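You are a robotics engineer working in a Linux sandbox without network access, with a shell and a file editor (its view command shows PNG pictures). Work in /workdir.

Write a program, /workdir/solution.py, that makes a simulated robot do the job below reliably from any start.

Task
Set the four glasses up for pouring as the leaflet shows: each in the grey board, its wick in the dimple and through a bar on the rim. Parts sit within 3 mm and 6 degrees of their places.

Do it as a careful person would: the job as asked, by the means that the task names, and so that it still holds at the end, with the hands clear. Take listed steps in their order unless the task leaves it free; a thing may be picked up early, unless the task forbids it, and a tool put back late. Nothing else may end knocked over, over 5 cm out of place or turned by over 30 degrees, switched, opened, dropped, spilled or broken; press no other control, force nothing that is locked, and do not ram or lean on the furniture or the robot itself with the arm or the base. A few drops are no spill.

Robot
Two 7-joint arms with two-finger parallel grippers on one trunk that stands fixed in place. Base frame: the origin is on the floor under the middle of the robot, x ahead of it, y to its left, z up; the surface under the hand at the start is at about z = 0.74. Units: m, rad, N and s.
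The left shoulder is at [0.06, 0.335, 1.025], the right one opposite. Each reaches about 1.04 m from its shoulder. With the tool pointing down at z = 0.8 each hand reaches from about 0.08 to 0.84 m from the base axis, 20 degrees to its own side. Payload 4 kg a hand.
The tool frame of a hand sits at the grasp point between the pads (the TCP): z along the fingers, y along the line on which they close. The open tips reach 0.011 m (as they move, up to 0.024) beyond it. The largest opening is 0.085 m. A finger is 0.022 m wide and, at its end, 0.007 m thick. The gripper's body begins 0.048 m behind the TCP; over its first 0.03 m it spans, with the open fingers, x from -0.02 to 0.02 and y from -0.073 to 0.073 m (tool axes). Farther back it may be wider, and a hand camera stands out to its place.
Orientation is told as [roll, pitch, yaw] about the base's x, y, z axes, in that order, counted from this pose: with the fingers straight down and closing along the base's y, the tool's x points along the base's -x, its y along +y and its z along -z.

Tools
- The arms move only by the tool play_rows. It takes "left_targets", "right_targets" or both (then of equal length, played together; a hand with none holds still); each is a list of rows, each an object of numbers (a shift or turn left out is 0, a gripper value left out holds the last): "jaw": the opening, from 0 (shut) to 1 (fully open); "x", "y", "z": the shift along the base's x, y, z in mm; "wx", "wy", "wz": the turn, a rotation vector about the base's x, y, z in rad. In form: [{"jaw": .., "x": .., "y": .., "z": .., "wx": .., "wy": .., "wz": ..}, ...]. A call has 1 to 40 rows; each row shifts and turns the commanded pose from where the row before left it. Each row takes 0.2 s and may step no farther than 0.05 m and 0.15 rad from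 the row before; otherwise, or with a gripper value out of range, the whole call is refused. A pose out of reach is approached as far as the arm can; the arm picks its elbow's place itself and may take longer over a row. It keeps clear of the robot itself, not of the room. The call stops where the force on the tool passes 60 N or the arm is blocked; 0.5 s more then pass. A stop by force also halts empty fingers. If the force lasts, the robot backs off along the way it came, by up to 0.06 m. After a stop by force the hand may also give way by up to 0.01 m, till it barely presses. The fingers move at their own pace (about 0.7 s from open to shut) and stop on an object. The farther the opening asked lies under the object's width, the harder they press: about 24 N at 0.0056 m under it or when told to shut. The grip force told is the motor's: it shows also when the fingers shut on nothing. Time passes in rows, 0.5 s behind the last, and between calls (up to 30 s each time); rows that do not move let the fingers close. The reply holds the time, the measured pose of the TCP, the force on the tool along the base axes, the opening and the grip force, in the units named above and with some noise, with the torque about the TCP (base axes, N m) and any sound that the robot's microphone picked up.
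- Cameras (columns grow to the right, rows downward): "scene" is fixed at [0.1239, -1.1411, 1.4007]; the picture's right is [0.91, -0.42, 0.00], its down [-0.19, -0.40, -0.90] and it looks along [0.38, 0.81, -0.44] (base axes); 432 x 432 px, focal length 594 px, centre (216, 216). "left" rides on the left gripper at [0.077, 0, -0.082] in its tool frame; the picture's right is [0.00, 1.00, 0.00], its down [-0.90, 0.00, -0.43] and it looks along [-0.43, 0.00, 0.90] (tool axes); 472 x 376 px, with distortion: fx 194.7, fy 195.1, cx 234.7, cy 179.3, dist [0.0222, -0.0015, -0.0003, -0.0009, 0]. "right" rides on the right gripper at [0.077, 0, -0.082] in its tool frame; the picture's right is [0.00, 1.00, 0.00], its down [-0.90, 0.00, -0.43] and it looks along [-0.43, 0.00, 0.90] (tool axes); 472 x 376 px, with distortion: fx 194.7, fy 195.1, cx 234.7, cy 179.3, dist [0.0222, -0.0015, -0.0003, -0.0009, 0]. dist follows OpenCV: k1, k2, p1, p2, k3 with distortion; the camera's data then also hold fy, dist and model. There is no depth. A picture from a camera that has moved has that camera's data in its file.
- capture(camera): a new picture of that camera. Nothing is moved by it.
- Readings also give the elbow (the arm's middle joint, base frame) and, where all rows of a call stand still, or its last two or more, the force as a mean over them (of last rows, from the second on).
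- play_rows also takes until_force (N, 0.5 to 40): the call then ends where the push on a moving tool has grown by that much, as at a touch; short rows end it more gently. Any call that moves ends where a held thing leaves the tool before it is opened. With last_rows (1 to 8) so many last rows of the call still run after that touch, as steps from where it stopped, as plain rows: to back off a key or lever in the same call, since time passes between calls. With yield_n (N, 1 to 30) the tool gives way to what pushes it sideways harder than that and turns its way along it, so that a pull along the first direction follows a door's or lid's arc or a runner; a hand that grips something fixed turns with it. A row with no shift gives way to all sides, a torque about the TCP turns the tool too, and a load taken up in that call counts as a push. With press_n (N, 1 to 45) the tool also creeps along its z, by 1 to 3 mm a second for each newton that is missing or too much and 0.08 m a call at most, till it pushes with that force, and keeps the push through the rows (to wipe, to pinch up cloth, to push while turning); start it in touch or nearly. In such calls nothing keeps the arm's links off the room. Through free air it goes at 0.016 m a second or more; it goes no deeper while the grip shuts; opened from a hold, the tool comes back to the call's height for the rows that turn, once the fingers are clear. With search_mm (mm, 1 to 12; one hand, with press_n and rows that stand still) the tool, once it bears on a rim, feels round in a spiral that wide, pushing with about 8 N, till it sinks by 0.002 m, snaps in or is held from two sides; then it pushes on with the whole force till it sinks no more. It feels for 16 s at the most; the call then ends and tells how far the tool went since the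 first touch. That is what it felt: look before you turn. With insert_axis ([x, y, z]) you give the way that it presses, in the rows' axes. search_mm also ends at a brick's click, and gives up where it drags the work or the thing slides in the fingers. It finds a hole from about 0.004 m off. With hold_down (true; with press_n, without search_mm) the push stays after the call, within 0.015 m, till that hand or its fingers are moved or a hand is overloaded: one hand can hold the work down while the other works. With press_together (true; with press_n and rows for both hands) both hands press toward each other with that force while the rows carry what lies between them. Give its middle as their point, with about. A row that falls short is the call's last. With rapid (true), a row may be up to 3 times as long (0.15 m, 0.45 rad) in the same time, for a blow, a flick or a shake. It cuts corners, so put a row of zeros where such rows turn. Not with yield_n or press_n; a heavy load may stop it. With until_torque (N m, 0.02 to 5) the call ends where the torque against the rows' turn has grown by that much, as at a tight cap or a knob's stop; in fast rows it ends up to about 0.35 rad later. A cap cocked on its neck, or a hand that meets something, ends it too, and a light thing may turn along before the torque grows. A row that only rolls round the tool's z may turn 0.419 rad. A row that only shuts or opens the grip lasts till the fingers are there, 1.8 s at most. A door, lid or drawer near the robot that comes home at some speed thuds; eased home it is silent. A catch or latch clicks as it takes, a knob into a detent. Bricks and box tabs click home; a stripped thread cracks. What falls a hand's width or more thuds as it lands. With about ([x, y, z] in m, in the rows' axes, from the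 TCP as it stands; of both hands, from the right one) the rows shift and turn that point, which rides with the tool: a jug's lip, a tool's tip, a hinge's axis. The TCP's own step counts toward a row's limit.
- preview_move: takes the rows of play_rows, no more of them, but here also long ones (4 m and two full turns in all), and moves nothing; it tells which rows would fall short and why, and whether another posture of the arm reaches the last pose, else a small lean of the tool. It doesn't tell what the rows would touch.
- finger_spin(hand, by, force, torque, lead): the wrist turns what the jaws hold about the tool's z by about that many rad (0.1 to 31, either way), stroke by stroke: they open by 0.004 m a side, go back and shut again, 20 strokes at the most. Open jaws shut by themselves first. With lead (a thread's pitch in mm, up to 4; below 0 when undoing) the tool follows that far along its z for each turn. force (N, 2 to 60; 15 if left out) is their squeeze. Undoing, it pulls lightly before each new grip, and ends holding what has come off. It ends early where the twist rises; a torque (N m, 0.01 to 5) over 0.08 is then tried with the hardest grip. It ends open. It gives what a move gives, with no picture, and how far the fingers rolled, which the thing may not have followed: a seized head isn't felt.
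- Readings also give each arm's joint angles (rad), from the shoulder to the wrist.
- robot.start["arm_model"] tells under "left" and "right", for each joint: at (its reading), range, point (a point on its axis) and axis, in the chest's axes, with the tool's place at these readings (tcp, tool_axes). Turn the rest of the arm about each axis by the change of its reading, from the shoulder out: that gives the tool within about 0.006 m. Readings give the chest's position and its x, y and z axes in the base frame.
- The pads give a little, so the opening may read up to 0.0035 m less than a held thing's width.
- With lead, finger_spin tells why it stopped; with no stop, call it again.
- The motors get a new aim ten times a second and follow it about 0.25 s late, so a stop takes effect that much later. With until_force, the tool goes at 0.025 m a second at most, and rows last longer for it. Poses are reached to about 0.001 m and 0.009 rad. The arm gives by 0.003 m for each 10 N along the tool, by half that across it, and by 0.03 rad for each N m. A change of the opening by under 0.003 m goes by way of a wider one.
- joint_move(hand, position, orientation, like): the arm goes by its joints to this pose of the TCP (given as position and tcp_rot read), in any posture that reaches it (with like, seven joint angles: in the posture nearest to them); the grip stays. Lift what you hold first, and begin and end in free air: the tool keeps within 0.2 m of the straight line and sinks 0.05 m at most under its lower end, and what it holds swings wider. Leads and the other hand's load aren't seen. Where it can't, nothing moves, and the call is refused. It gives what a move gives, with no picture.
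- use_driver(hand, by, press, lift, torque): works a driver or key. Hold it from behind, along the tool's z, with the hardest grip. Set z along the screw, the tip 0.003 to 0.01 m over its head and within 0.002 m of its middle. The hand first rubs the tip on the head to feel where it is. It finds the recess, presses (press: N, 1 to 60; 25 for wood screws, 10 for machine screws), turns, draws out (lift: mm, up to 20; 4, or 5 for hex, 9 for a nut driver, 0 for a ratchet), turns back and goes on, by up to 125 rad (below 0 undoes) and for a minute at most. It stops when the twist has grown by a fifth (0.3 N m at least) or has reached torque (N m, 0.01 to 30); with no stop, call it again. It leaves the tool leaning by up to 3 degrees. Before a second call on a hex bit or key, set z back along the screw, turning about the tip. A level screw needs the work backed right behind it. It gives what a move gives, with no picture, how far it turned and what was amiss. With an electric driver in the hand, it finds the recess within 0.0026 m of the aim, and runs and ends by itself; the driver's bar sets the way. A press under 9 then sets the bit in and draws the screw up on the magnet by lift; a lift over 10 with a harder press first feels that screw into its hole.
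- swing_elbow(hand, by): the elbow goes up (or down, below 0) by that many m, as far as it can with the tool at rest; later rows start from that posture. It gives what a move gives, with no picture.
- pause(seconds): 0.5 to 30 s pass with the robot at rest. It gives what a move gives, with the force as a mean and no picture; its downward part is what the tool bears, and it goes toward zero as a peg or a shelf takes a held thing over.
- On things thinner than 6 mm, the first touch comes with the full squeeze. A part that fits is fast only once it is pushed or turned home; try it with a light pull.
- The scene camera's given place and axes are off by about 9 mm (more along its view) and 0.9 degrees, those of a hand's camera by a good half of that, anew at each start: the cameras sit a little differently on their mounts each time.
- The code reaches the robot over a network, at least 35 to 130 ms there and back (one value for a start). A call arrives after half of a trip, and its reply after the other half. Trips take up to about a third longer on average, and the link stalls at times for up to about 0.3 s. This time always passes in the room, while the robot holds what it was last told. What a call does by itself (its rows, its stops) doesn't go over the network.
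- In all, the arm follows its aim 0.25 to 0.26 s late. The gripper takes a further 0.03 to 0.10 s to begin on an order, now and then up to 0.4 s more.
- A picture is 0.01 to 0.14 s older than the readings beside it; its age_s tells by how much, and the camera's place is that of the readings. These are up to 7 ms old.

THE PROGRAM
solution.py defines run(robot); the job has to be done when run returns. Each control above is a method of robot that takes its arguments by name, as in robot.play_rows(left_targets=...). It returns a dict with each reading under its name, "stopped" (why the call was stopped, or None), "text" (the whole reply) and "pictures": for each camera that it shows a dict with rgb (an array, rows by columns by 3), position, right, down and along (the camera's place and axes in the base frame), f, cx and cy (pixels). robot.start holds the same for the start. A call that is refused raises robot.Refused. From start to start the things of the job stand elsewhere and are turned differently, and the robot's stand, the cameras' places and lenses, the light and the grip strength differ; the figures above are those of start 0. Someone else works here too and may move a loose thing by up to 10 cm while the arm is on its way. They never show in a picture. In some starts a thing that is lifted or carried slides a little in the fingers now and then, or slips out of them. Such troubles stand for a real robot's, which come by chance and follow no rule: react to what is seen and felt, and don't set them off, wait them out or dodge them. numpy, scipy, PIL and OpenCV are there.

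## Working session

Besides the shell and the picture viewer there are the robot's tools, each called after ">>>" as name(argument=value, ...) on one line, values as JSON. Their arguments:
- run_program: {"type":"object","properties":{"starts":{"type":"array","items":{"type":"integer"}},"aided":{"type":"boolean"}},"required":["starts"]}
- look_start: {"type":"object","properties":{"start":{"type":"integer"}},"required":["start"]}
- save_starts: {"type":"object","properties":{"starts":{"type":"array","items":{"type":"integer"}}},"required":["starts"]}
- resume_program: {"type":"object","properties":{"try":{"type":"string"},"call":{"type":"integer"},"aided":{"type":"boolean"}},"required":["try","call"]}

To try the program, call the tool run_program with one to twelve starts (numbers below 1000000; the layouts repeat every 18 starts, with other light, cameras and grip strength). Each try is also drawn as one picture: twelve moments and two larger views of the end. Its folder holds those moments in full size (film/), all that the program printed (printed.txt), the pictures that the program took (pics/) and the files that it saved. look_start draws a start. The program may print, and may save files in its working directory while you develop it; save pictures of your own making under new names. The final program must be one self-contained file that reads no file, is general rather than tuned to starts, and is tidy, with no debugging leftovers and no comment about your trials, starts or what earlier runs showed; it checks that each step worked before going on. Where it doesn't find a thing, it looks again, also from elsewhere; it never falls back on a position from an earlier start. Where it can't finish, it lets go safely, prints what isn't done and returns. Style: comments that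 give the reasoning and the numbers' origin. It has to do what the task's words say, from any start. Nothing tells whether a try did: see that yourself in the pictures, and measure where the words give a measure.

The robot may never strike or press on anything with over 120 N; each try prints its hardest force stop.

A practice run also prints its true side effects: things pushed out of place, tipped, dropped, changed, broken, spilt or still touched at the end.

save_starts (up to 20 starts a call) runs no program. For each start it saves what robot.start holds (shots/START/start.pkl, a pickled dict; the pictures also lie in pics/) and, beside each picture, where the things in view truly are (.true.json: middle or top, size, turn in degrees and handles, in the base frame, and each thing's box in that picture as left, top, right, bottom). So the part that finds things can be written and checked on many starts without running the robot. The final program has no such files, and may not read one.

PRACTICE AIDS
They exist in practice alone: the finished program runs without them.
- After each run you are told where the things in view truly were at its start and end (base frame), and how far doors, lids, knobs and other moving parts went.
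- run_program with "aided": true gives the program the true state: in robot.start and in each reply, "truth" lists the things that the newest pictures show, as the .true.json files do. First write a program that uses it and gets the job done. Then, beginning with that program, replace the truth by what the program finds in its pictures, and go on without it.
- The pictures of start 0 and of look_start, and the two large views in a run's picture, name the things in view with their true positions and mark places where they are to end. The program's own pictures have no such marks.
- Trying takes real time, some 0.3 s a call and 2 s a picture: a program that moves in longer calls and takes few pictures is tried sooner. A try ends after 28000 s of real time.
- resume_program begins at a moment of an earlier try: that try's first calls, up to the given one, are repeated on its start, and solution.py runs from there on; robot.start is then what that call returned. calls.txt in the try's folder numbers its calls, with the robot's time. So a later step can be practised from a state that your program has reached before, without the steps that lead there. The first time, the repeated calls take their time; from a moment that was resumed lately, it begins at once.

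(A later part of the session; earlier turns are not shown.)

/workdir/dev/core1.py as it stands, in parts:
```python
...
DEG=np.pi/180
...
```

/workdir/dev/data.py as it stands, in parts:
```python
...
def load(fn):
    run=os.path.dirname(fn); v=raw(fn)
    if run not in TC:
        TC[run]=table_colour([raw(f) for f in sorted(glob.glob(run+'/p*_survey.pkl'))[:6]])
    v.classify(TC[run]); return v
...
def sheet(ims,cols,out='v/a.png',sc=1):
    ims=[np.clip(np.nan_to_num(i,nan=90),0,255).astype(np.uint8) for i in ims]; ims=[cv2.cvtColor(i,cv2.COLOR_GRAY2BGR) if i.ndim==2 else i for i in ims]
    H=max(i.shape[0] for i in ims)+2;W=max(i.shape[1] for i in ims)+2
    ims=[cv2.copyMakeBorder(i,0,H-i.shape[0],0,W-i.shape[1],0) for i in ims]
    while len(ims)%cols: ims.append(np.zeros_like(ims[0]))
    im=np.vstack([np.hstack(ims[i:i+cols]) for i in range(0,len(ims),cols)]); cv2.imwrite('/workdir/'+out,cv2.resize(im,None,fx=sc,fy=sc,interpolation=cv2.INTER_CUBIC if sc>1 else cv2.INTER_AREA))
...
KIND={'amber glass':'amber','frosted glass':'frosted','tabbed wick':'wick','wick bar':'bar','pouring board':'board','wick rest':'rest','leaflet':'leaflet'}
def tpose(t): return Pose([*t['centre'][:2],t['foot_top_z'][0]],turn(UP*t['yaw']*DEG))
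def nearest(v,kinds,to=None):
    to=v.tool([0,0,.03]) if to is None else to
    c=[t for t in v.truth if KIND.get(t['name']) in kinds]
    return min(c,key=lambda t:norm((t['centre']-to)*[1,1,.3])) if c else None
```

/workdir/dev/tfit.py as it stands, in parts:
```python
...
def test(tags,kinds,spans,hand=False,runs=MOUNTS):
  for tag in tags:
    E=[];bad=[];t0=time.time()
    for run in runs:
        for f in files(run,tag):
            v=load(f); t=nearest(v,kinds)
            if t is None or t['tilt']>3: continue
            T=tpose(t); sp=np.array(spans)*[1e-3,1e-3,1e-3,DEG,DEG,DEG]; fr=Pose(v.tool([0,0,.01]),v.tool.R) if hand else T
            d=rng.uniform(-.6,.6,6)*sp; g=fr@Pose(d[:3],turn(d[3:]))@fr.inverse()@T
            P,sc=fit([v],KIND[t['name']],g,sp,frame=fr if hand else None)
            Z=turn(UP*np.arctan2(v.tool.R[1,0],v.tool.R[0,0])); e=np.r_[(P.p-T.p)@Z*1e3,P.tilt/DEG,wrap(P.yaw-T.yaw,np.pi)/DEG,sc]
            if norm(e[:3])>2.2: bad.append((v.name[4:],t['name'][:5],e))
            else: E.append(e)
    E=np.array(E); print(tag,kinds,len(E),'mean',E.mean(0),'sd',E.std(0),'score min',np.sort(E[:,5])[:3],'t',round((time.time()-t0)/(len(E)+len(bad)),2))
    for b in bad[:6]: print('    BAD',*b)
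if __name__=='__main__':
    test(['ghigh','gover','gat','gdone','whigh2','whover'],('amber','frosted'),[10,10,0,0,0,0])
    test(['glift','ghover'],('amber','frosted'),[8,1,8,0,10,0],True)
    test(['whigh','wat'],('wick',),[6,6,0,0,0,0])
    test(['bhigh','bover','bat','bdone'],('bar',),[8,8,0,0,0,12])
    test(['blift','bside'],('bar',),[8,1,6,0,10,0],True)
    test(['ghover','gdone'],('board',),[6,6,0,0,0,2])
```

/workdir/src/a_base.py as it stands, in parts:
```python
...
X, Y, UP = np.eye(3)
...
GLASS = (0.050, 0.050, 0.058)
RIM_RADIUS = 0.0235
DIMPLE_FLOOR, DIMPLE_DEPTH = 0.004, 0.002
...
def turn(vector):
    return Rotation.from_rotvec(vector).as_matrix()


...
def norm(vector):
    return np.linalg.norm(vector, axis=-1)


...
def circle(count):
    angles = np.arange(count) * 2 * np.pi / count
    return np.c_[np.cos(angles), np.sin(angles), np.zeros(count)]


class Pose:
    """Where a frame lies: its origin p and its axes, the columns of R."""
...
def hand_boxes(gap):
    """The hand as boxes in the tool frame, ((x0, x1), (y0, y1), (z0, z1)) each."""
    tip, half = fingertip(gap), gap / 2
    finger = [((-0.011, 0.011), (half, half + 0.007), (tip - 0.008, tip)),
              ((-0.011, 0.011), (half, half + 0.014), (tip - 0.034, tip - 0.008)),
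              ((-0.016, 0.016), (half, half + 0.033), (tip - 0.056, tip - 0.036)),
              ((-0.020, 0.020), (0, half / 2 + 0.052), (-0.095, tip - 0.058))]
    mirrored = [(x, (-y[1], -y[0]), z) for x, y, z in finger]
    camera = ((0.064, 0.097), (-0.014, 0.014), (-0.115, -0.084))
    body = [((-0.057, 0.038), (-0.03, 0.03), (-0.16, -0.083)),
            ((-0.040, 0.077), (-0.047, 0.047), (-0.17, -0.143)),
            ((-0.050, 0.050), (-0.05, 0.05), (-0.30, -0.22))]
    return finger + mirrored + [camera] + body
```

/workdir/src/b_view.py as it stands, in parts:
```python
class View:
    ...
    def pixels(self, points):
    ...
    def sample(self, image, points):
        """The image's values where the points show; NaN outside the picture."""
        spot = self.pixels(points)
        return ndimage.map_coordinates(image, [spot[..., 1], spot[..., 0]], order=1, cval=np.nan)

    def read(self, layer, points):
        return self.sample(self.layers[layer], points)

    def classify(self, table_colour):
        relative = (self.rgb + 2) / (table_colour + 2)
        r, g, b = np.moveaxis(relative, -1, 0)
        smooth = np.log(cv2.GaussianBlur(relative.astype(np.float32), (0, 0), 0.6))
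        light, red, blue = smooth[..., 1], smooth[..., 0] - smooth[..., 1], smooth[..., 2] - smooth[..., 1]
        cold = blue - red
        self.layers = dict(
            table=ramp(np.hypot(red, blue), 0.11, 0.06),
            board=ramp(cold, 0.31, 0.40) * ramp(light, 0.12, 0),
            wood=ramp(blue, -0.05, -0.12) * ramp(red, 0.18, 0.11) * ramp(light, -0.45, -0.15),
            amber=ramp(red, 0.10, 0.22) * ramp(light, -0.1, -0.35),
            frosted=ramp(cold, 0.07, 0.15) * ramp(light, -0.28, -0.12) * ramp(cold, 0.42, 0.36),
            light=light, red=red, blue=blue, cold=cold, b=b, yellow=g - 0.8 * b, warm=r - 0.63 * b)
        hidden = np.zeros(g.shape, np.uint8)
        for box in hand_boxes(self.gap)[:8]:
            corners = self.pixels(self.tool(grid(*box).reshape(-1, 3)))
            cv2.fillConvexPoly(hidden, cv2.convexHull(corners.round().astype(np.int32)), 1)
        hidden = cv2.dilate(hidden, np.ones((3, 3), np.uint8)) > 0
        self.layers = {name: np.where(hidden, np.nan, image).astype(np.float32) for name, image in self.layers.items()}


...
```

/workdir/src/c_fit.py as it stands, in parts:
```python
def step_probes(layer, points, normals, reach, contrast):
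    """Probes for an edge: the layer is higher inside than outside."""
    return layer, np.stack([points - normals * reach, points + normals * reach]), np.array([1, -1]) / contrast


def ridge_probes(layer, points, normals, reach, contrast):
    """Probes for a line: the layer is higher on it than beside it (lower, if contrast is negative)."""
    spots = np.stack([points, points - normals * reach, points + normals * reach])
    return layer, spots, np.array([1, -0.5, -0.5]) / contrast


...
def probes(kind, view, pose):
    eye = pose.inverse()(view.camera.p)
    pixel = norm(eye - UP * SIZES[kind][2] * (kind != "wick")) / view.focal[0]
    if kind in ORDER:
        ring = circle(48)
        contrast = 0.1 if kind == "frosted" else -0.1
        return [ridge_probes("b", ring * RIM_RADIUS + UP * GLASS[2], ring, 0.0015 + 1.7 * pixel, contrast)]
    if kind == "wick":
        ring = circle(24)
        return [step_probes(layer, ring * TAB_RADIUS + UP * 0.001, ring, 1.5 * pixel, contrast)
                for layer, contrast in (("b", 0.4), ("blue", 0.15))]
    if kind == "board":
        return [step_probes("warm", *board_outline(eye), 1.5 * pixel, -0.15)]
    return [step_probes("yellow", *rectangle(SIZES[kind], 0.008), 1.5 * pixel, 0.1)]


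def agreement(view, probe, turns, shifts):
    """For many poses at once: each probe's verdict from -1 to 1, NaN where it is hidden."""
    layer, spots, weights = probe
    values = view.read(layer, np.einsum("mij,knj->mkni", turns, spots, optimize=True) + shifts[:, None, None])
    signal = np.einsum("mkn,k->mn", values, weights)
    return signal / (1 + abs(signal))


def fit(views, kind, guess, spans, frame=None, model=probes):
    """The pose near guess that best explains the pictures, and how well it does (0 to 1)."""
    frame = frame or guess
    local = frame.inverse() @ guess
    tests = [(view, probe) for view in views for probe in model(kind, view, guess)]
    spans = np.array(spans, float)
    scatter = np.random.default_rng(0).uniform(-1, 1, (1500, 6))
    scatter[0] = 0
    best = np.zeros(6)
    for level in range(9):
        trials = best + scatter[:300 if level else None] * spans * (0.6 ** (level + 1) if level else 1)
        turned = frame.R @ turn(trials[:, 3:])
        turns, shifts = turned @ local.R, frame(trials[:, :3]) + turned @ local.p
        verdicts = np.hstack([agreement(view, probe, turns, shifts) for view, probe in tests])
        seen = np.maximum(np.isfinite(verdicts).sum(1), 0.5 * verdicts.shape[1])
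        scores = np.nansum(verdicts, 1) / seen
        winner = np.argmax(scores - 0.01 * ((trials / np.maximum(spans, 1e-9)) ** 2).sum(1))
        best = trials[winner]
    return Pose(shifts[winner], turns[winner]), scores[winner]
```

```bash
cd /workdir; grep -h "SEE g\|LOST\|MOVED\|PLAN [af]" runs/007_start6/printed.txt | cut -c1-170 | head -32; for s in 0 6 11 13 15 16; do echo $s; grep "SEE blift\|SEE bside\|SEE bdown" runs/007_start$s/printed.txt | sed 's/.*tilt//' | sed 's/\[0\..*in tool//' | paste - - - ; done; grep -B3 -A6 "t=1[01][0-9]" runs/007_start0/printed.txt | grep -i "moved" 
```

```text
PLAN amber [0.569 0.14  0.769] (15.5, np.float64(0.0366607616934419), array([0.56692945, 0.14      , 0.79372741]), array([0.        , 0.26179939, 0.        ]))
SEE ghigh [0.569 0.14  0.769] yaw -23.0 tilt 0 [0.74, 0.798] in tool [-32.1   1.3 126.8]
SEE gover [0.569 0.14  0.769] yaw -23.0 tilt 0 [0.74, 0.798] in tool [-14.   -1.7  62.5]
SEE gat [0.569 0.14  0.769] yaw -23.0 tilt 0 [0.74, 0.798] in tool [-5.9  0.3 25.3]
SEE glift [0.567 0.14  0.791] yaw -23.0 tilt 0 [0.762, 0.82] in tool [-6.8 -0.4 26.1]
SEE ghover [ 0.638 -0.063  0.765] yaw -5.0 tilt 90 [0.733, 0.797] in tool [-126.4   15.7  114.4]
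LOST carry [ 0.7298 -0.0477  0.9087]
PLAN frosted [0.69  0.097 0.769] (15.5, np.float64(0.05427640387733205), array([0.68792945, 0.097     , 0.79372741]), array([0.        , 0.26179939, 0.        ]))
SEE ghigh [0.69  0.097 0.769] yaw 174.0 tilt 0 [0.74, 0.798] in tool [-31.1  -0.2 126.1]
SEE gover [0.69  0.097 0.769] yaw 174.0 tilt 0 [0.74, 0.798] in tool [-12.8   1.8  63.5]
SEE gat [0.69  0.097 0.769] yaw 174.0 tilt 0 [0.74, 0.798] in tool [-4.  -1.4 23.7]
SEE glift [0.691 0.096 0.795] yaw 174.0 tilt 0 [0.766, 0.824] in tool [-4.   0.  23.8]
SEE ghover [ 0.73  -0.132  0.801] yaw 174.0 tilt 0 [0.772, 0.83] in tool [-5.2  0.4 23.9]
MOVED frosted glass [ 0.73  -0.132  0.801] [ 0.731 -0.13   0.781] 0
SEE gdone [ 0.731 -0.13   0.781] yaw 174.0 tilt 0 [0.752, 0.81] in tool [-18.    0.4  82.2]
PLAN frosted [ 0.59  -0.029  0.769] (15.2, np.float64(0.021207726366050027), array([ 0.588     , -0.0284641 ,  0.79372741]), array([-0.26179939,  0.26179939,  0.        ]
SEE ghigh [ 0.59  -0.029  0.769] yaw -53.0 tilt 0 [0.74, 0.798] in tool [-34.4  -0.6 127.6]
SEE gover [ 0.59  -0.029  0.769] yaw -53.0 tilt 0 [0.74, 0.798] in tool [-15.2   1.2  63.1]
SEE gat [ 0.59  -0.029  0.769] yaw -53.0 tilt 0 [0.74, 0.798] in tool [-3.5  0.4 23.9]
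SEE glift [ 0.59  -0.03   0.794] yaw -53.0 tilt 0 [0.765, 0.823] in tool [-4.   0.1 24. ]
SEE ghover [ 0.73  -0.21   0.802] yaw -83.0 tilt 0 [0.773, 0.831] in tool [-3.7 -0.5 23.8]
MOVED frosted glass [ 0.73  -0.21   0.802] [ 0.729 -0.211  0.781] 0
SEE gdone [ 0.729 -0.211  0.781] yaw -84.0 tilt 0 [0.752, 0.81] in tool [-17.1   1.7  81.2]
PLAN amber [0.886 0.122 0.769] (5.899999999999999, np.float64(0.060570146136567964), array([0.88110102, 0.11917157, 0.79165685]), array([0.52359878, 0.78539816, 0.       
SEE ghigh [0.886 0.122 0.769] yaw -131.0 tilt 0 [0.74, 0.798] in tool [-88.4   0.8  97.5]
SEE gover [0.886 0.122 0.769] yaw -131.0 tilt 0 [0.74, 0.798] in tool [-39.8   0.5  47.3]
SEE gat [0.886 0.122 0.769] yaw -131.0 tilt 0 [0.74, 0.798] in tool [-12.2  -0.2  18.7]
SEE glift [0.886 0.12  0.799] yaw -132.0 tilt 0 [0.77, 0.829] in tool [-17.   -0.5  21. ]
SEE ghover [ 0.726 -0.288  0.794] yaw -116.0 tilt 0 [0.765, 0.823] in tool [-13.2   0.1  19.4]
MOVED amber glass [ 0.726 -0.288  0.794] [ 0.731 -0.29   0.781] 0
SEE gdone [ 0.731 -0.29   0.781] yaw -116.0 tilt 0 [0.752, 0.81] in tool [-55.4   0.4  62.4]
MOVED tabbed wick [ 0.73  -0.051  0.814] [ 0.733 -0.05   0.799] 0
0
 9  [ 0.1  1.2 28. ]	 10  [-1.2  0.7 27.3]	 6  [-0.6  0.6 26.3]
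 0  [-0.1 -0.3 25.3]	 0  [-0.5  0.6 26. ]	 0  [-0.2 -0.4 24.8]
 0  [ 0.3  0.3 24.2]	 0  [ 0.2 -0.5 24.5]	 0  [-0.  -0.1 23.9]
 0  [-1.   0.6 26.3]	 0  [-1.5 -0.3 26.7]	 1  [-1.   0.1 26.2]
6
 18  [-1.4 -0.6 25. ]	 2  [-1.2 -0.  24.5]	 2  [-1.9 -0.  24.1]
 0  [-0.4  0.4 25.6]	 0  [ 0.2 -0.  25.4]	 0  [-0.3 -0.2 25.1]
 0  [-2.6  0.1 28.3]	 0  [-2.5  0.1 28.5]	 0  [-2.  -0.2 27.9]
 0  [ 0.7  0.3 23.8]	 0  [ 0.1 -0.1 24.2]	 0  [ 0.3 -0.3 23.3]
11
 6  [-2.4 -0.4 22.2]	 4  [-2.2 -0.5 23.1]	 3  [-2.1 -0.1 22.5]
 0  [-1.  -0.4 22.1]	 1  [-0.9 -0.8 21.7]	 0  [-1.2 -0.2 22.1]
 1  [ 0.7 -0.2 24.5]	 0  [-1.3  0.2 27.1]	 0  [-0.8 -0.7 26.1]
 0  [-1.7 -0.1 23.7]	 0  [-2.5 -0.5 23.3]	 1  [-2.5  0.  23.3]
13
 0  [-1.8 -0.3 27.3]	 0  [-1.5 -0.1 27.2]	 0  [-1.9  0.5 27.2]
 1  [-1.2  0.5 24.7]	 1  [-0.8  0.2 24.1]	 1  [-0.5  0.6 24.4]
 0  [-0.3  0.  25.4]	 0  [ 0.1 -0.2 25.7]	 0  [ 0.6 -0.6 25.4]
 0  [-2.2 -0.2 25.2]	 0  [-1.5 -0.3 25.4]	 1  [-2.4  0.1 24.7]
15
 1  [ 1.4 -0.4 23.5]	 1  [ 0.8 -0.4 23.5]	 0  [ 1.1 -0.1 23.6]
 0  [-1.1 -0.5 22.4]	 1  [-1.1  0.  21.9]	 0  [-1.6  0.1 21.3]
 0  [ 0.7 -0.3 26.3]	 1  [ 0.2  0.5 27. ]	 1  [-0.2 -0.  26.3]
 1  [-1.4  0.2 26.1]	 1  [-1.3  0.2 26. ]	 1  [-0.8  0.5 26. ]
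16
 8  [-1.9  0.5 25.5]	 2  [-1.  -0.1 25.2]	 2  [-1.4  0.7 25. ]
 1  [-1.   0.2 25.1]	 0  [-0.9  0.2 24.5]	 1  [-1.8 -0.1 24.3]
 0  [ 0.8  0.  26.1]	 1  [ 0.4  0.1 26.7]	 0  [ 0.7  0.3 26. ]
 0  [-2.8  0.3 22.4]	 1  [-3.1  0.1 22.5]	 0  [-3.2 -0.5 22. ]
MOVED amber glass [ 0.73  -0.241  0.802] [ 0.73  -0.239  0.781] 0
```

```bash
cd /workdir; python3 - <<'E'
s=open('src/c_fit.py').read()
a=s.index("    spans = np.array(spans, float)")
s=s[:a]+'''    free = np.flatnonzero(spans)
    random = np.random.default_rng(0)
    trials = random.uniform(-1, 1, (1200, len(free)))
    trials[0] = 0
    for _ in range(12):
        moves = np.zeros((len(trials), 6))
        moves[:, free] = trials * np.array(spans)[free]
        turned = frame.R @ turn(moves[:, 3:])
        turns, shifts = turned @ local.R, frame(moves[:, :3]) + turned @ local.p
        verdicts = np.hstack([agreement(view, probe, turns, shifts) for view, probe in tests])
        scores = np.nansum(verdicts, 1) / np.maximum(np.isfinite(verdicts).sum(1), 0.5 * verdicts.shape[1])
        ranks = np.argsort(0.01 * (trials ** 2).sum(1) - scores)[:16]
        best, offsets = ranks[0], trials[ranks] - trials[ranks[0]]
        trials = np.vstack([trials[best], trials[best] + random.normal(0, 0.3, (160, len(ranks))) @ offsets])
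    return Pose(shifts[best], turns[best]), scores[best]
'''
open('src/c_fit.py','w').write(s)
s=open('dev/tfit.py').read()
s=s[:s.index("if __name__")]+'''if __name__=='__main__':
    test(['gover','gat','gdone'],('amber',),[10,10,5,0,0,0])
    test(['gover','gat','gdone'],('frosted',),[10,10,5,0,0,0])
    test(['glift','ghover'],('amber','frosted'),[8,1,8,0,10,0],True)
    test(['blift','bside'],('bar',),[8,1,6,0,10,0],True)
    test(['ghover','gdone'],('board',),[6,6,0,0,0,2])
'''
s=s.replace("norm(e[:3])>2.2","norm(e[:2])>2.2 or abs(e[2])>3")
open('dev/tfit.py','w').write(s)
E
export OMP_NUM_THREADS=1; time python3 dev/tfit.py
```

```text
gover ('amber',) 18 mean [-0.09 -0.27 -1.8   0.   -0.    0.77] sd [0.5  0.58 0.68 0.   0.   0.13] score min [0.3  0.62 0.74] t 0.09
    BAD start0/p018_gover amber [ 0.09 -4.08  0.3   0.    0.    0.  ]
    BAD start0/p024_gover amber [-1.96 -1.95 -0.46  0.    0.    0.76]
    BAD start11/p027_gover amber [ 0.17 -0.05 -6.28  0.    0.    0.66]
    BAD start13/p027_gover amber [ 2.68 -2.7   1.83  0.    0.    0.  ]
    BAD start15/p021_gover amber [-1.04  6.5   1.95  0.    0.    0.  ]
    BAD start15/p027_gover amber [ 0.98  4.38 -0.62  0.    0.    0.  ]
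gat ('amber',) 18 mean [ 0.14  0.01 -1.32  0.   -0.    0.75] sd [0.43 0.69 0.84 0.   0.   0.18] score min [0.   0.72 0.73] t 0.08
    BAD start11/p028_gat amber [ 4.59 -2.34  0.61  0.    0.    0.  ]
    BAD start13/p022_gat amber [-6.28  2.86 -5.01  0.    0.    0.07]
    BAD start13/p028_gat amber [ 6.42  1.91 -1.85  0.    0.    0.  ]
    BAD start15/p022_gat amber [4.49 3.09 1.45 0.   0.   0.  ]
    BAD start15/p028_gat amber [-0.89 -2.21 -2.06  0.    0.    0.  ]
    BAD start16/p024_gat amber [ 4.12 -2.09 -0.96  0.    0.    0.  ]
gdone ('amber',) 15 mean [-0.14 -0.18 -1.76  0.    0.    0.71] sd [0.62 0.61 0.73 0.   0.   0.18] score min [0.24 0.3  0.65] t 0.09
    BAD start0/p022_gdone amber [ 3.22 -2.34  1.21  0.    0.    0.64]
    BAD start11/p031_gdone amber [ 2.47 -6.23  1.97  0.    0.    0.  ]
    BAD start13/p031_gdone amber [ 3.14  1.84 -0.68  0.    0.    0.  ]
    BAD start15/p019_gdone amber [-0.75  0.53 -3.34  0.    0.    0.78]
    BAD start15/p025_gdone amber [ 1.46  0.37 -3.55  0.    0.    0.66]
    BAD start16/p027_gdone amber [-0.55 -0.37 -3.26  0.    0.    0.63]
gover ('frosted',) 20 mean [-0.43  0.14 -0.81  0.    0.    0.76] sd [0.95 0.58 0.77 0.   0.   0.03] score min [0.71 0.72 0.74] t 0.08
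    BAD start0/p024_gover frost [2.52 7.93 1.98 0.   0.   0.13]
    BAD start0/p033_gover frost [-3.66  1.81 -0.47  0.    0.    0.  ]
    BAD start11/p015_gover frost [-4.9   2.45 -1.47  0.    0.    0.  ]
    BAD start11/p033_gover frost [-2.    3.96  0.21  0.    0.    0.  ]
    BAD start13/p033_gover frost [ 3.16  1.41 -1.64  0.    0.    0.  ]
    BAD start15/p033_gover frost [-0.09 -1.39 -4.13  0.    0.    0.33]
gat ('frosted',) 18 mean [-0.63  0.08 -1.42  0.    0.    0.77] sd [0.68 0.56 0.69 0.   0.   0.04] score min [0.65 0.72 0.75] t 0.07
    BAD start0/p013_gat frost [ 0.09 -2.61 -4.64  0.    0.    0.51]
    BAD start0/p034_gat frost [ 2.59 -3.57 -0.85  0.    0.    0.  ]
    BAD start11/p016_gat frost [3.12 3.53 2.01 0.   0.   0.  ]
    BAD start11/p034_gat frost [-2.84  0.07 -0.94  0.    0.    0.  ]
    BAD start13/p034_gat frost [-1.35  1.87  2.18  0.    0.    0.  ]
    BAD start15/p034_gat frost [-3.96 -2.02  1.91  0.    0.    0.  ]
gdone ('frosted',) 20 mean [-0.11  0.01 -1.17  0.    0.    0.75] sd [0.7  0.81 0.99 0.   0.   0.04] score min [0.64 0.69 0.69] t 0.04
    BAD start11/p019_gdone frost [ 2.4   5.59 -0.78  0.    0.    0.  ]
    BAD start11/p037_gdone frost [-3.02  0.83 -5.01  0.    0.    0.33]
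    BAD start13/p037_gdone frost [-3.88 -2.98  0.09  0.    0.    0.24]
    BAD start16/p019_gdone frost [-1.31  1.22 -3.42  0.    0.    0.72]
    BAD start1/p024_gdone frost [ 3.11 -1.54  1.54  0.    0.    0.  ]
    BAD start1/p032_gdone frost [-3.5   3.26 -3.76  0.    0.    0.56]
glift ('amber', 'frosted') 9 mean [ 0.7  -0.08 -1.55  1.19 -0.    0.7 ] sd [1.28 0.28 1.33 0.7  0.01 0.05] score min [0.57 0.66 0.69] t 0.04
    BAD start0/p014_glift amber [ 2.48 -0.   -0.45  2.29 -0.    0.74]
    BAD start0/p035_glift amber [ 7.94 -0.84  0.43  8.26  0.1   0.68]
    BAD start11/p023_glift frost [ 0.54  0.35 -3.41  1.38 -0.01  0.44]
    BAD start11/p029_glift frost [ 3.37 -0.11 -0.47  3.53  0.03  0.41]
    BAD start11/p035_glift amber [-5.44  0.06 -5.63  3.45 -0.04  0.52]
    BAD start13/p017_glift amber [-2.69 -0.1  -3.08  1.95 -0.01  0.71]
ghover ('amber', 'frosted') 5 mean [-0.42  0.19 -2.1   1.62  0.01  0.65] sd [1.35 0.55 0.57 1.59 0.03 0.14] score min [0.39 0.6  0.7 ] t 0.07
    BAD start0/p021_ghover frost [-2.66 -1.24 -3.43  1.34 -0.    0.63]
    BAD start0/p030_ghover frost [-4.62  0.51 -3.75  2.5  -0.02  0.65]
    BAD start0/p036_ghover amber [-3.62 -0.37 -4.78  1.99  0.    0.72]
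    BAD start11/p018_ghover amber [-3.01 -0.03 -5.28  2.28 -0.02  0.69]
    BAD start11/p024_ghover frost [ 3.88 -0.36 -1.19  4.24 -0.06  0.44]
    BAD start11/p036_ghover amber [-4.4  -0.7  -3.01  3.43 -0.06  0.57]
blift ('bar',) 17 mean [ 0.68 -0.05  0.36  1.52  0.    0.57] sd [0.68 0.22 1.22 1.07 0.01 0.05] score min [0.44 0.49 0.53] t 0.05
    BAD start11/p072_blift wick  [ 3.33  0.23 -5.18  7.86 -0.03  0.53]
    BAD start13/p072_blift wick  [ 3.59  0.22 -0.19  7.52  0.    0.56]
    BAD start13/p086_blift wick  [ 2.97 -0.65 -1.48  4.93  0.    0.53]
    BAD start15/p072_blift wick  [ 0.63 -0.42 -7.03  0.37 -0.    0.53]
    BAD start1/p088_blift wick  [ 2.2  -0.33  1.95  2.2  -0.    0.62]
    BAD start1/p111_blift wick  [ 0.84 -0.09  3.26  4.17  0.    0.55]
bside ('bar',) 23 mean [ 0.71 -0.03  0.64  2.44 -0.    0.65] sd [0.77 0.56 1.24 1.99 0.01 0.04] score min [0.55 0.61 0.61] t 0.05
    BAD start11/p073_bside wick  [ 1.7   0.06 -4.04  2.96  0.02  0.64]
    BAD start11/p087_bside wick  [ 3.6  -0.82 -5.7   6.85  0.04  0.58]
    BAD start13/p073_bside wick  [2.33 0.34 0.01 2.77 0.   0.65]
    BAD start15/p073_bside wick  [ 1.08  0.48 -4.38  0.47  0.    0.6 ]
    BAD start1/p092_bside wick  [ 3.03 -0.07  1.36  0.53 -0.    0.64]
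    BAD start1/p102_bside wick  [ 0.43 -0.78  4.31  4.44 -0.02  0.66]
ghover ('board',) 26 mean [-0.29 -0.12  0.    0.   -0.08  0.42] sd [0.66 0.51 0.   0.   0.2  0.09] score min [0.26 0.26 0.29] t 0.08
    BAD start0/p036_ghover pouri [-4.09 -3.41  0.    0.    0.02  0.51]
    BAD start6/p016_ghover pouri [-0.54 -2.47  0.    0.   -0.02  0.51]
gdone ('board',) 27 mean [-0.05 -0.13  0.    0.   -0.05  0.49] sd [0.52 0.44 0.   0.   0.07 0.06] score min [0.3  0.38 0.38] t 0.07
real	0m22.835s
user	0m22.030s
sys	0m0.724s
```

```bash
cd /workdir; export OMP_NUM_THREADS=1; cat >> dev/data.py <<'E'
def draw(v,items=(),crop=(140,130,330,330),sc=3,mask=True,gain=1):
    x0,y0,x1,y1=crop; im=cv2.resize(np.clip(v.rgb[y0:y1,x0:x1,::-1]*gain,0,255),None,fx=sc,fy=sc,interpolation=cv2.INTER_CUBIC).clip(0,255).astype(np.uint8).copy()
    if mask:
        m=cv2.resize(np.isnan(v.layers['b'][y0:y1,x0:x1]).astype(np.uint8),None,fx=sc,fy=sc,interpolation=cv2.INTER_NEAREST)
        cv2.drawContours(im,cv2.findContours(m,cv2.RETR_LIST,cv2.CHAIN_APPROX_NONE)[0],-1,(255,128,0),1)
    for P,col in items:
        for u in (v.pixels(np.asarray(P)).reshape(-1,2)-[x0,y0]+.5)*sc-.5: cv2.circle(im,tuple(int(round(a)) for a in u),1,col,-1)
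    cv2.putText(im,v.name[4:],(3,12),0,.45,(0,255,0),1); return im
E
python3 - <<'E'
import sys; sys.path.insert(0,'dev')
from data import *
ims=[]
for f in ('007_start0/p035_glift','007_start11/p023_glift','007_start0/p030_ghover','007_start11/p087_bside','007_start13/p072_blift','007_start0/p036_ghover'):
    v=load('/workdir/runs/'+f+'.pkl'); t=nearest(v,('amber','frosted') if '_g' in f else ('bar',)); T=tpose(t); k=KIND[t['name']]
    P,sc=fit([v],k,T,[.008,.001,.008,0,.17,0],Pose(v.tool([0,0,.01]),v.tool.R)); pts=probes(k,v,T)[0][1]; pts=pts[0] if k!='bar' else pts.mean(0)
    it=[(T(pts),(0,255,0)),(P(pts),(0,0,255))]
    if k!='bar': it.append((T(circle(48)*.025),(0,255,255)))
    print(f,(P.p-T.p)*1e3,P.tilt/DEG,sc)
    ims.append(draw(v,it,gain=1.3))
sheet(ims,3)
E
```

```text
007_start0/p035_glift [ 7.74 -0.84  0.24] 8.111912708637195 0.6791364026226815
007_start11/p023_glift [ 6.42 -0.31 -1.14] 6.2931814156950985 0.44476179024670226
007_start0/p030_ghover [-2.09 -0.69 -3.89] 0.30033757989580073 0.6532134027957034
007_start11/p087_bside [ 2.4  -0.75 -8.09] 5.157907569373077 0.5852495291233907
007_start13/p072_blift [ 2.16 -1.71 -1.78] 5.592916906575224 0.5621635026902841
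007_start0/p036_ghover [-2.47 -2.98 -4.97] 2.1573254129388 0.7225678261573103
```

View /workdir/v/a.png

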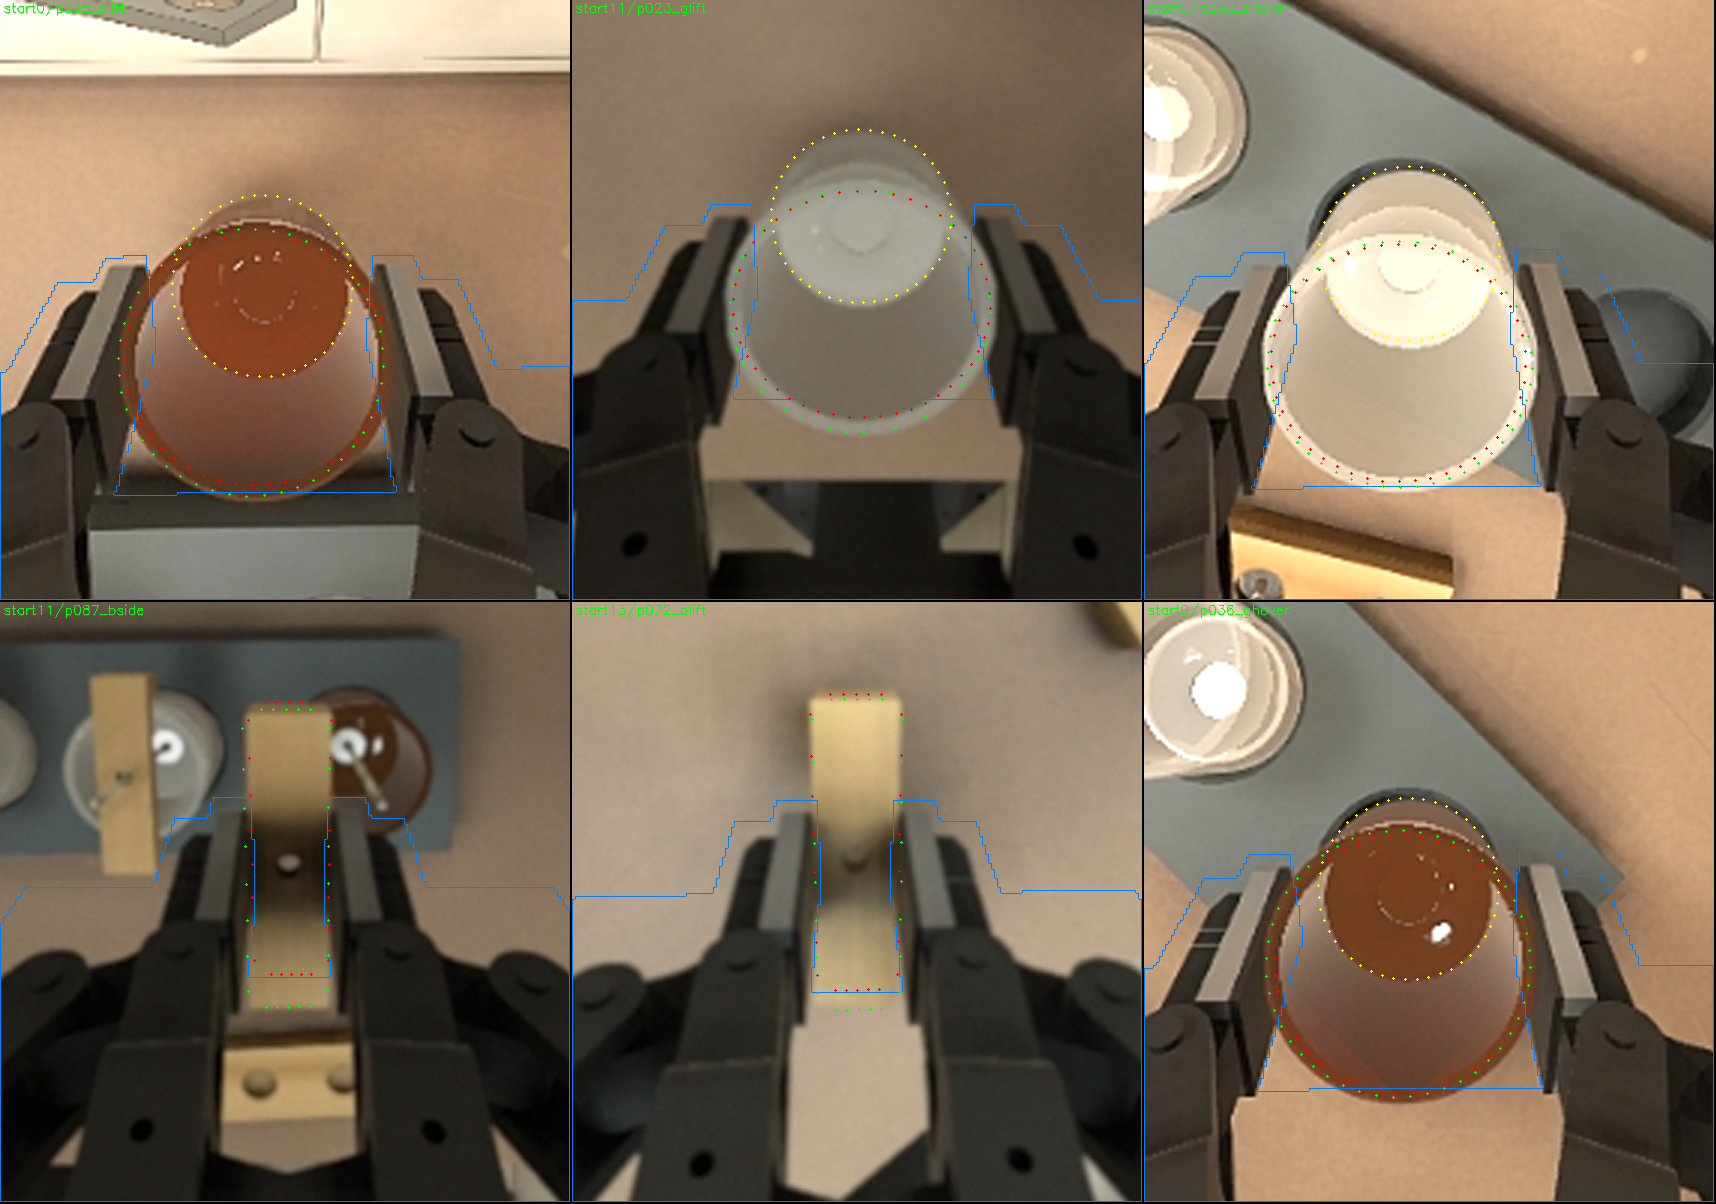

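```bash
cd /workdir; export OMP_NUM_THREADS=1; python3 - <<'E'
s=open('src/a_base.py').read()
s=s.replace("""((-0.020, 0.020), (0, half / 2 + 0.052), (-0.095, tip - 0.058))]""","""((-0.020, 0.020), (half, half / 2 + 0.052), (-0.095, tip - 0.058)),
              ((-0.020, 0.020), (0, 0.045), (-0.095, -0.048))]""").replace("RIM_RADIUS = 0.0235","RIM_RADIUS = 0.0232")
open('src/a_base.py','w').write(s)
s=open('src/b_view.py').read()
s=s.replace("hand_boxes(self.gap)[:8]","hand_boxes(self.gap)[:10]")
s=s.replace("""        hidden = cv2.dilate(hidden, np.ones((3, 3), np.uint8)) > 0
        self.layers = {name: np.where(hidden, np.nan, image).astype(np.float32) for name, image in self.layers.items()}
""","""        self.hidden = cv2.dilate(hidden, np.ones((3, 3), np.uint8)) > 0
""")
s=s.replace("""    def read(self, layer, points):
        return self.sample(self.layers[layer], points)""","""    def read(self, layer, points, held=False):
        image = self.layers[layer]
        return self.sample(image if held else np.where(self.hidden, np.nan, image), points)""")
open('src/b_view.py','w').write(s)
s=open('src/c_fit.py').read()
s=s.replace("def agreement(view, probe, turns, shifts):","def agreement(view, probe, turns, shifts, held):").replace("+ shifts[:, None, None])","+ shifts[:, None, None], held)")
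s=s.replace("frame=None, model=probes)","held=False, model=probes)").replace("    frame = frame or guess\n","    frame = views[0].tool @ Pose(UP * 0.012) if held else guess\n").replace("agreement(view, probe, turns, shifts) for","agreement(view, probe, turns, shifts, held) for")
s=s.replace("""        return [ridge_probes("b", ring * RIM_RADIUS + UP * GLASS[2], ring, 0.0015 + 1.7 * pixel, contrast)]""","""        rim = ridge_probes("b", ring * RIM_RADIUS + UP * GLASS[2], ring, 0.0015 + 1.7 * pixel, contrast)
        near = ring[(ring @ eye > 0.035) & (ring @ eye > 0.5 * norm(eye[:2]))]
        layer, contrast = ("b", 0.15) if kind == "frosted" else ("red", 0.08)
        return [rim, step_probes(layer, near * GLASS[0] / 2 + UP * FOOT, near, 2.5 * pixel, contrast)]""")
s="FOOT=0.0\n"+s
open('src/c_fit.py','w').write(s)
s=open('dev/data.py').read().replace("np.isnan(v.layers['b'][y0:y1,x0:x1])","v.hidden[y0:y1,x0:x1]"); open('dev/data.py','w').write(s)
s=open('dev/tfit.py').read().replace("frame=fr if hand else None","held=hand")
s=s[:s.index("if __name__")]+'''if __name__=='__main__':
    test(['gover','gat','gdone'],('amber','frosted'),[10,10,5,0,0,0])
    test(['glift','ghover'],('amber','frosted'),[8,1,8,0,10,0],True)
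    test(['blift','bside'],('bar',),[8,1,6,0,10,0],True)
'''
open('dev/tfit.py','w').write(s)
E
time python3 dev/tfit.py
```

```text
gover ('amber', 'frosted') 28 mean [ 0.15 -0.13 -0.29  0.    0.    0.72] sd [0.62 0.53 0.93 0.   0.   0.06] score min [0.61 0.62 0.63] t 0.11
    BAD start0/p024_gover frost [-9.17 -1.06 -0.76  0.    0.    0.79]
    BAD start1/p026_gover frost [-5.64  4.19  1.43  0.    0.    0.81]
gat ('amber', 'frosted') 28 mean [-0.   -0.11 -0.64  0.    0.    0.73] sd [0.61 0.48 0.73 0.   0.   0.05] score min [0.64 0.64 0.65] t 0.11
gdone ('amber', 'frosted') 24 mean [-0.25 -0.09 -0.64  0.    0.    0.75] sd [0.53 0.54 1.03 0.   0.   0.05] score min [0.64 0.65 0.7 ] t 0.11
    BAD start0/p022_gdone frost [ 1.6  -1.76  1.49  0.    0.    0.74]
    BAD start0/p031_gdone frost [-2.4  -0.18 -3.39  0.    0.    0.63]
    BAD start1/p032_gdone amber [-1.08  6.14  3.86  0.    0.    0.42]
glift ('amber', 'frosted') 25 mean [-0.79 -0.03 -0.7   1.21 -0.    0.72] sd [0.88 0.41 0.87 0.77 0.01 0.03] score min [0.67 0.67 0.68] t 0.09
    BAD start0/p035_glift amber [-7.88 -0.93 -1.62  8.32  0.1   0.67]
    BAD start11/p017_glift amber [-3.67  0.32 -0.7   4.01 -0.06  0.8 ]
    BAD start15/p023_glift frost [ 2.41  0.33 -0.83  2.61 -0.03  0.83]
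ghover ('amber', 'frosted') 24 mean [-0.22 -0.12 -0.63  0.63 -0.    0.74] sd [0.77 0.53 0.75 0.65 0.01 0.03] score min [0.61 0.72 0.72] t 0.09
    BAD start11/p018_ghover amber [-3.39 -0.09 -0.48  3.89 -0.06  0.77]
    BAD start15/p024_ghover frost [ 3.88  0.91 -0.42  3.92 -0.02  0.84]
    BAD start1/p030_ghover frost [-5.67 -0.65 13.39 14.86  0.1   0.3 ]
blift ('bar',) 21 mean [ 0.9  -0.11  0.79  1.53  0.    0.51] sd [0.68 0.22 1.44 1.14 0.01 0.02] score min [0.46 0.48 0.48] t 0.04
    BAD start15/p086_blift wick  [ 2.35  0.39  1.05  0.55 -0.    0.51]
    BAD start1/p088_blift wick  [ 2.31 -0.46  2.14  1.93 -0.    0.55]
    BAD start1/p121_blift wick  [2.72 0.3  4.4  1.03 0.   0.49]
bside ('bar',) 22 mean [ 0.51 -0.05  0.84  3.3  -0.01  0.56] sd [0.93 0.39 1.19 2.47 0.02 0.03] score min [0.47 0.51 0.53] t 0.03
    BAD start0/p087_bside wick  [-1.04 -0.7   4.16 12.51 -0.01  0.6 ]
    BAD start13/p080_bside wick  [-2.29  0.15  9.96 14.18 -0.08  0.57]
    BAD start15/p080_bside wick  [-2.79  0.78  5.21 13.31  0.06  0.57]
    BAD start15/p087_bside wick  [-0.82  0.74  9.04 11.61 -0.02  0.59]
    BAD start6/p086_bside wick  [-0.7  -0.44  5.44  8.34 -0.03  0.57]
    BAD start1/p093_bside wick  [ 2.76 -0.15  3.04  0.13 -0.    0.58]
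real	0m16.839s
user	0m15.976s
sys	0m0.810s
```

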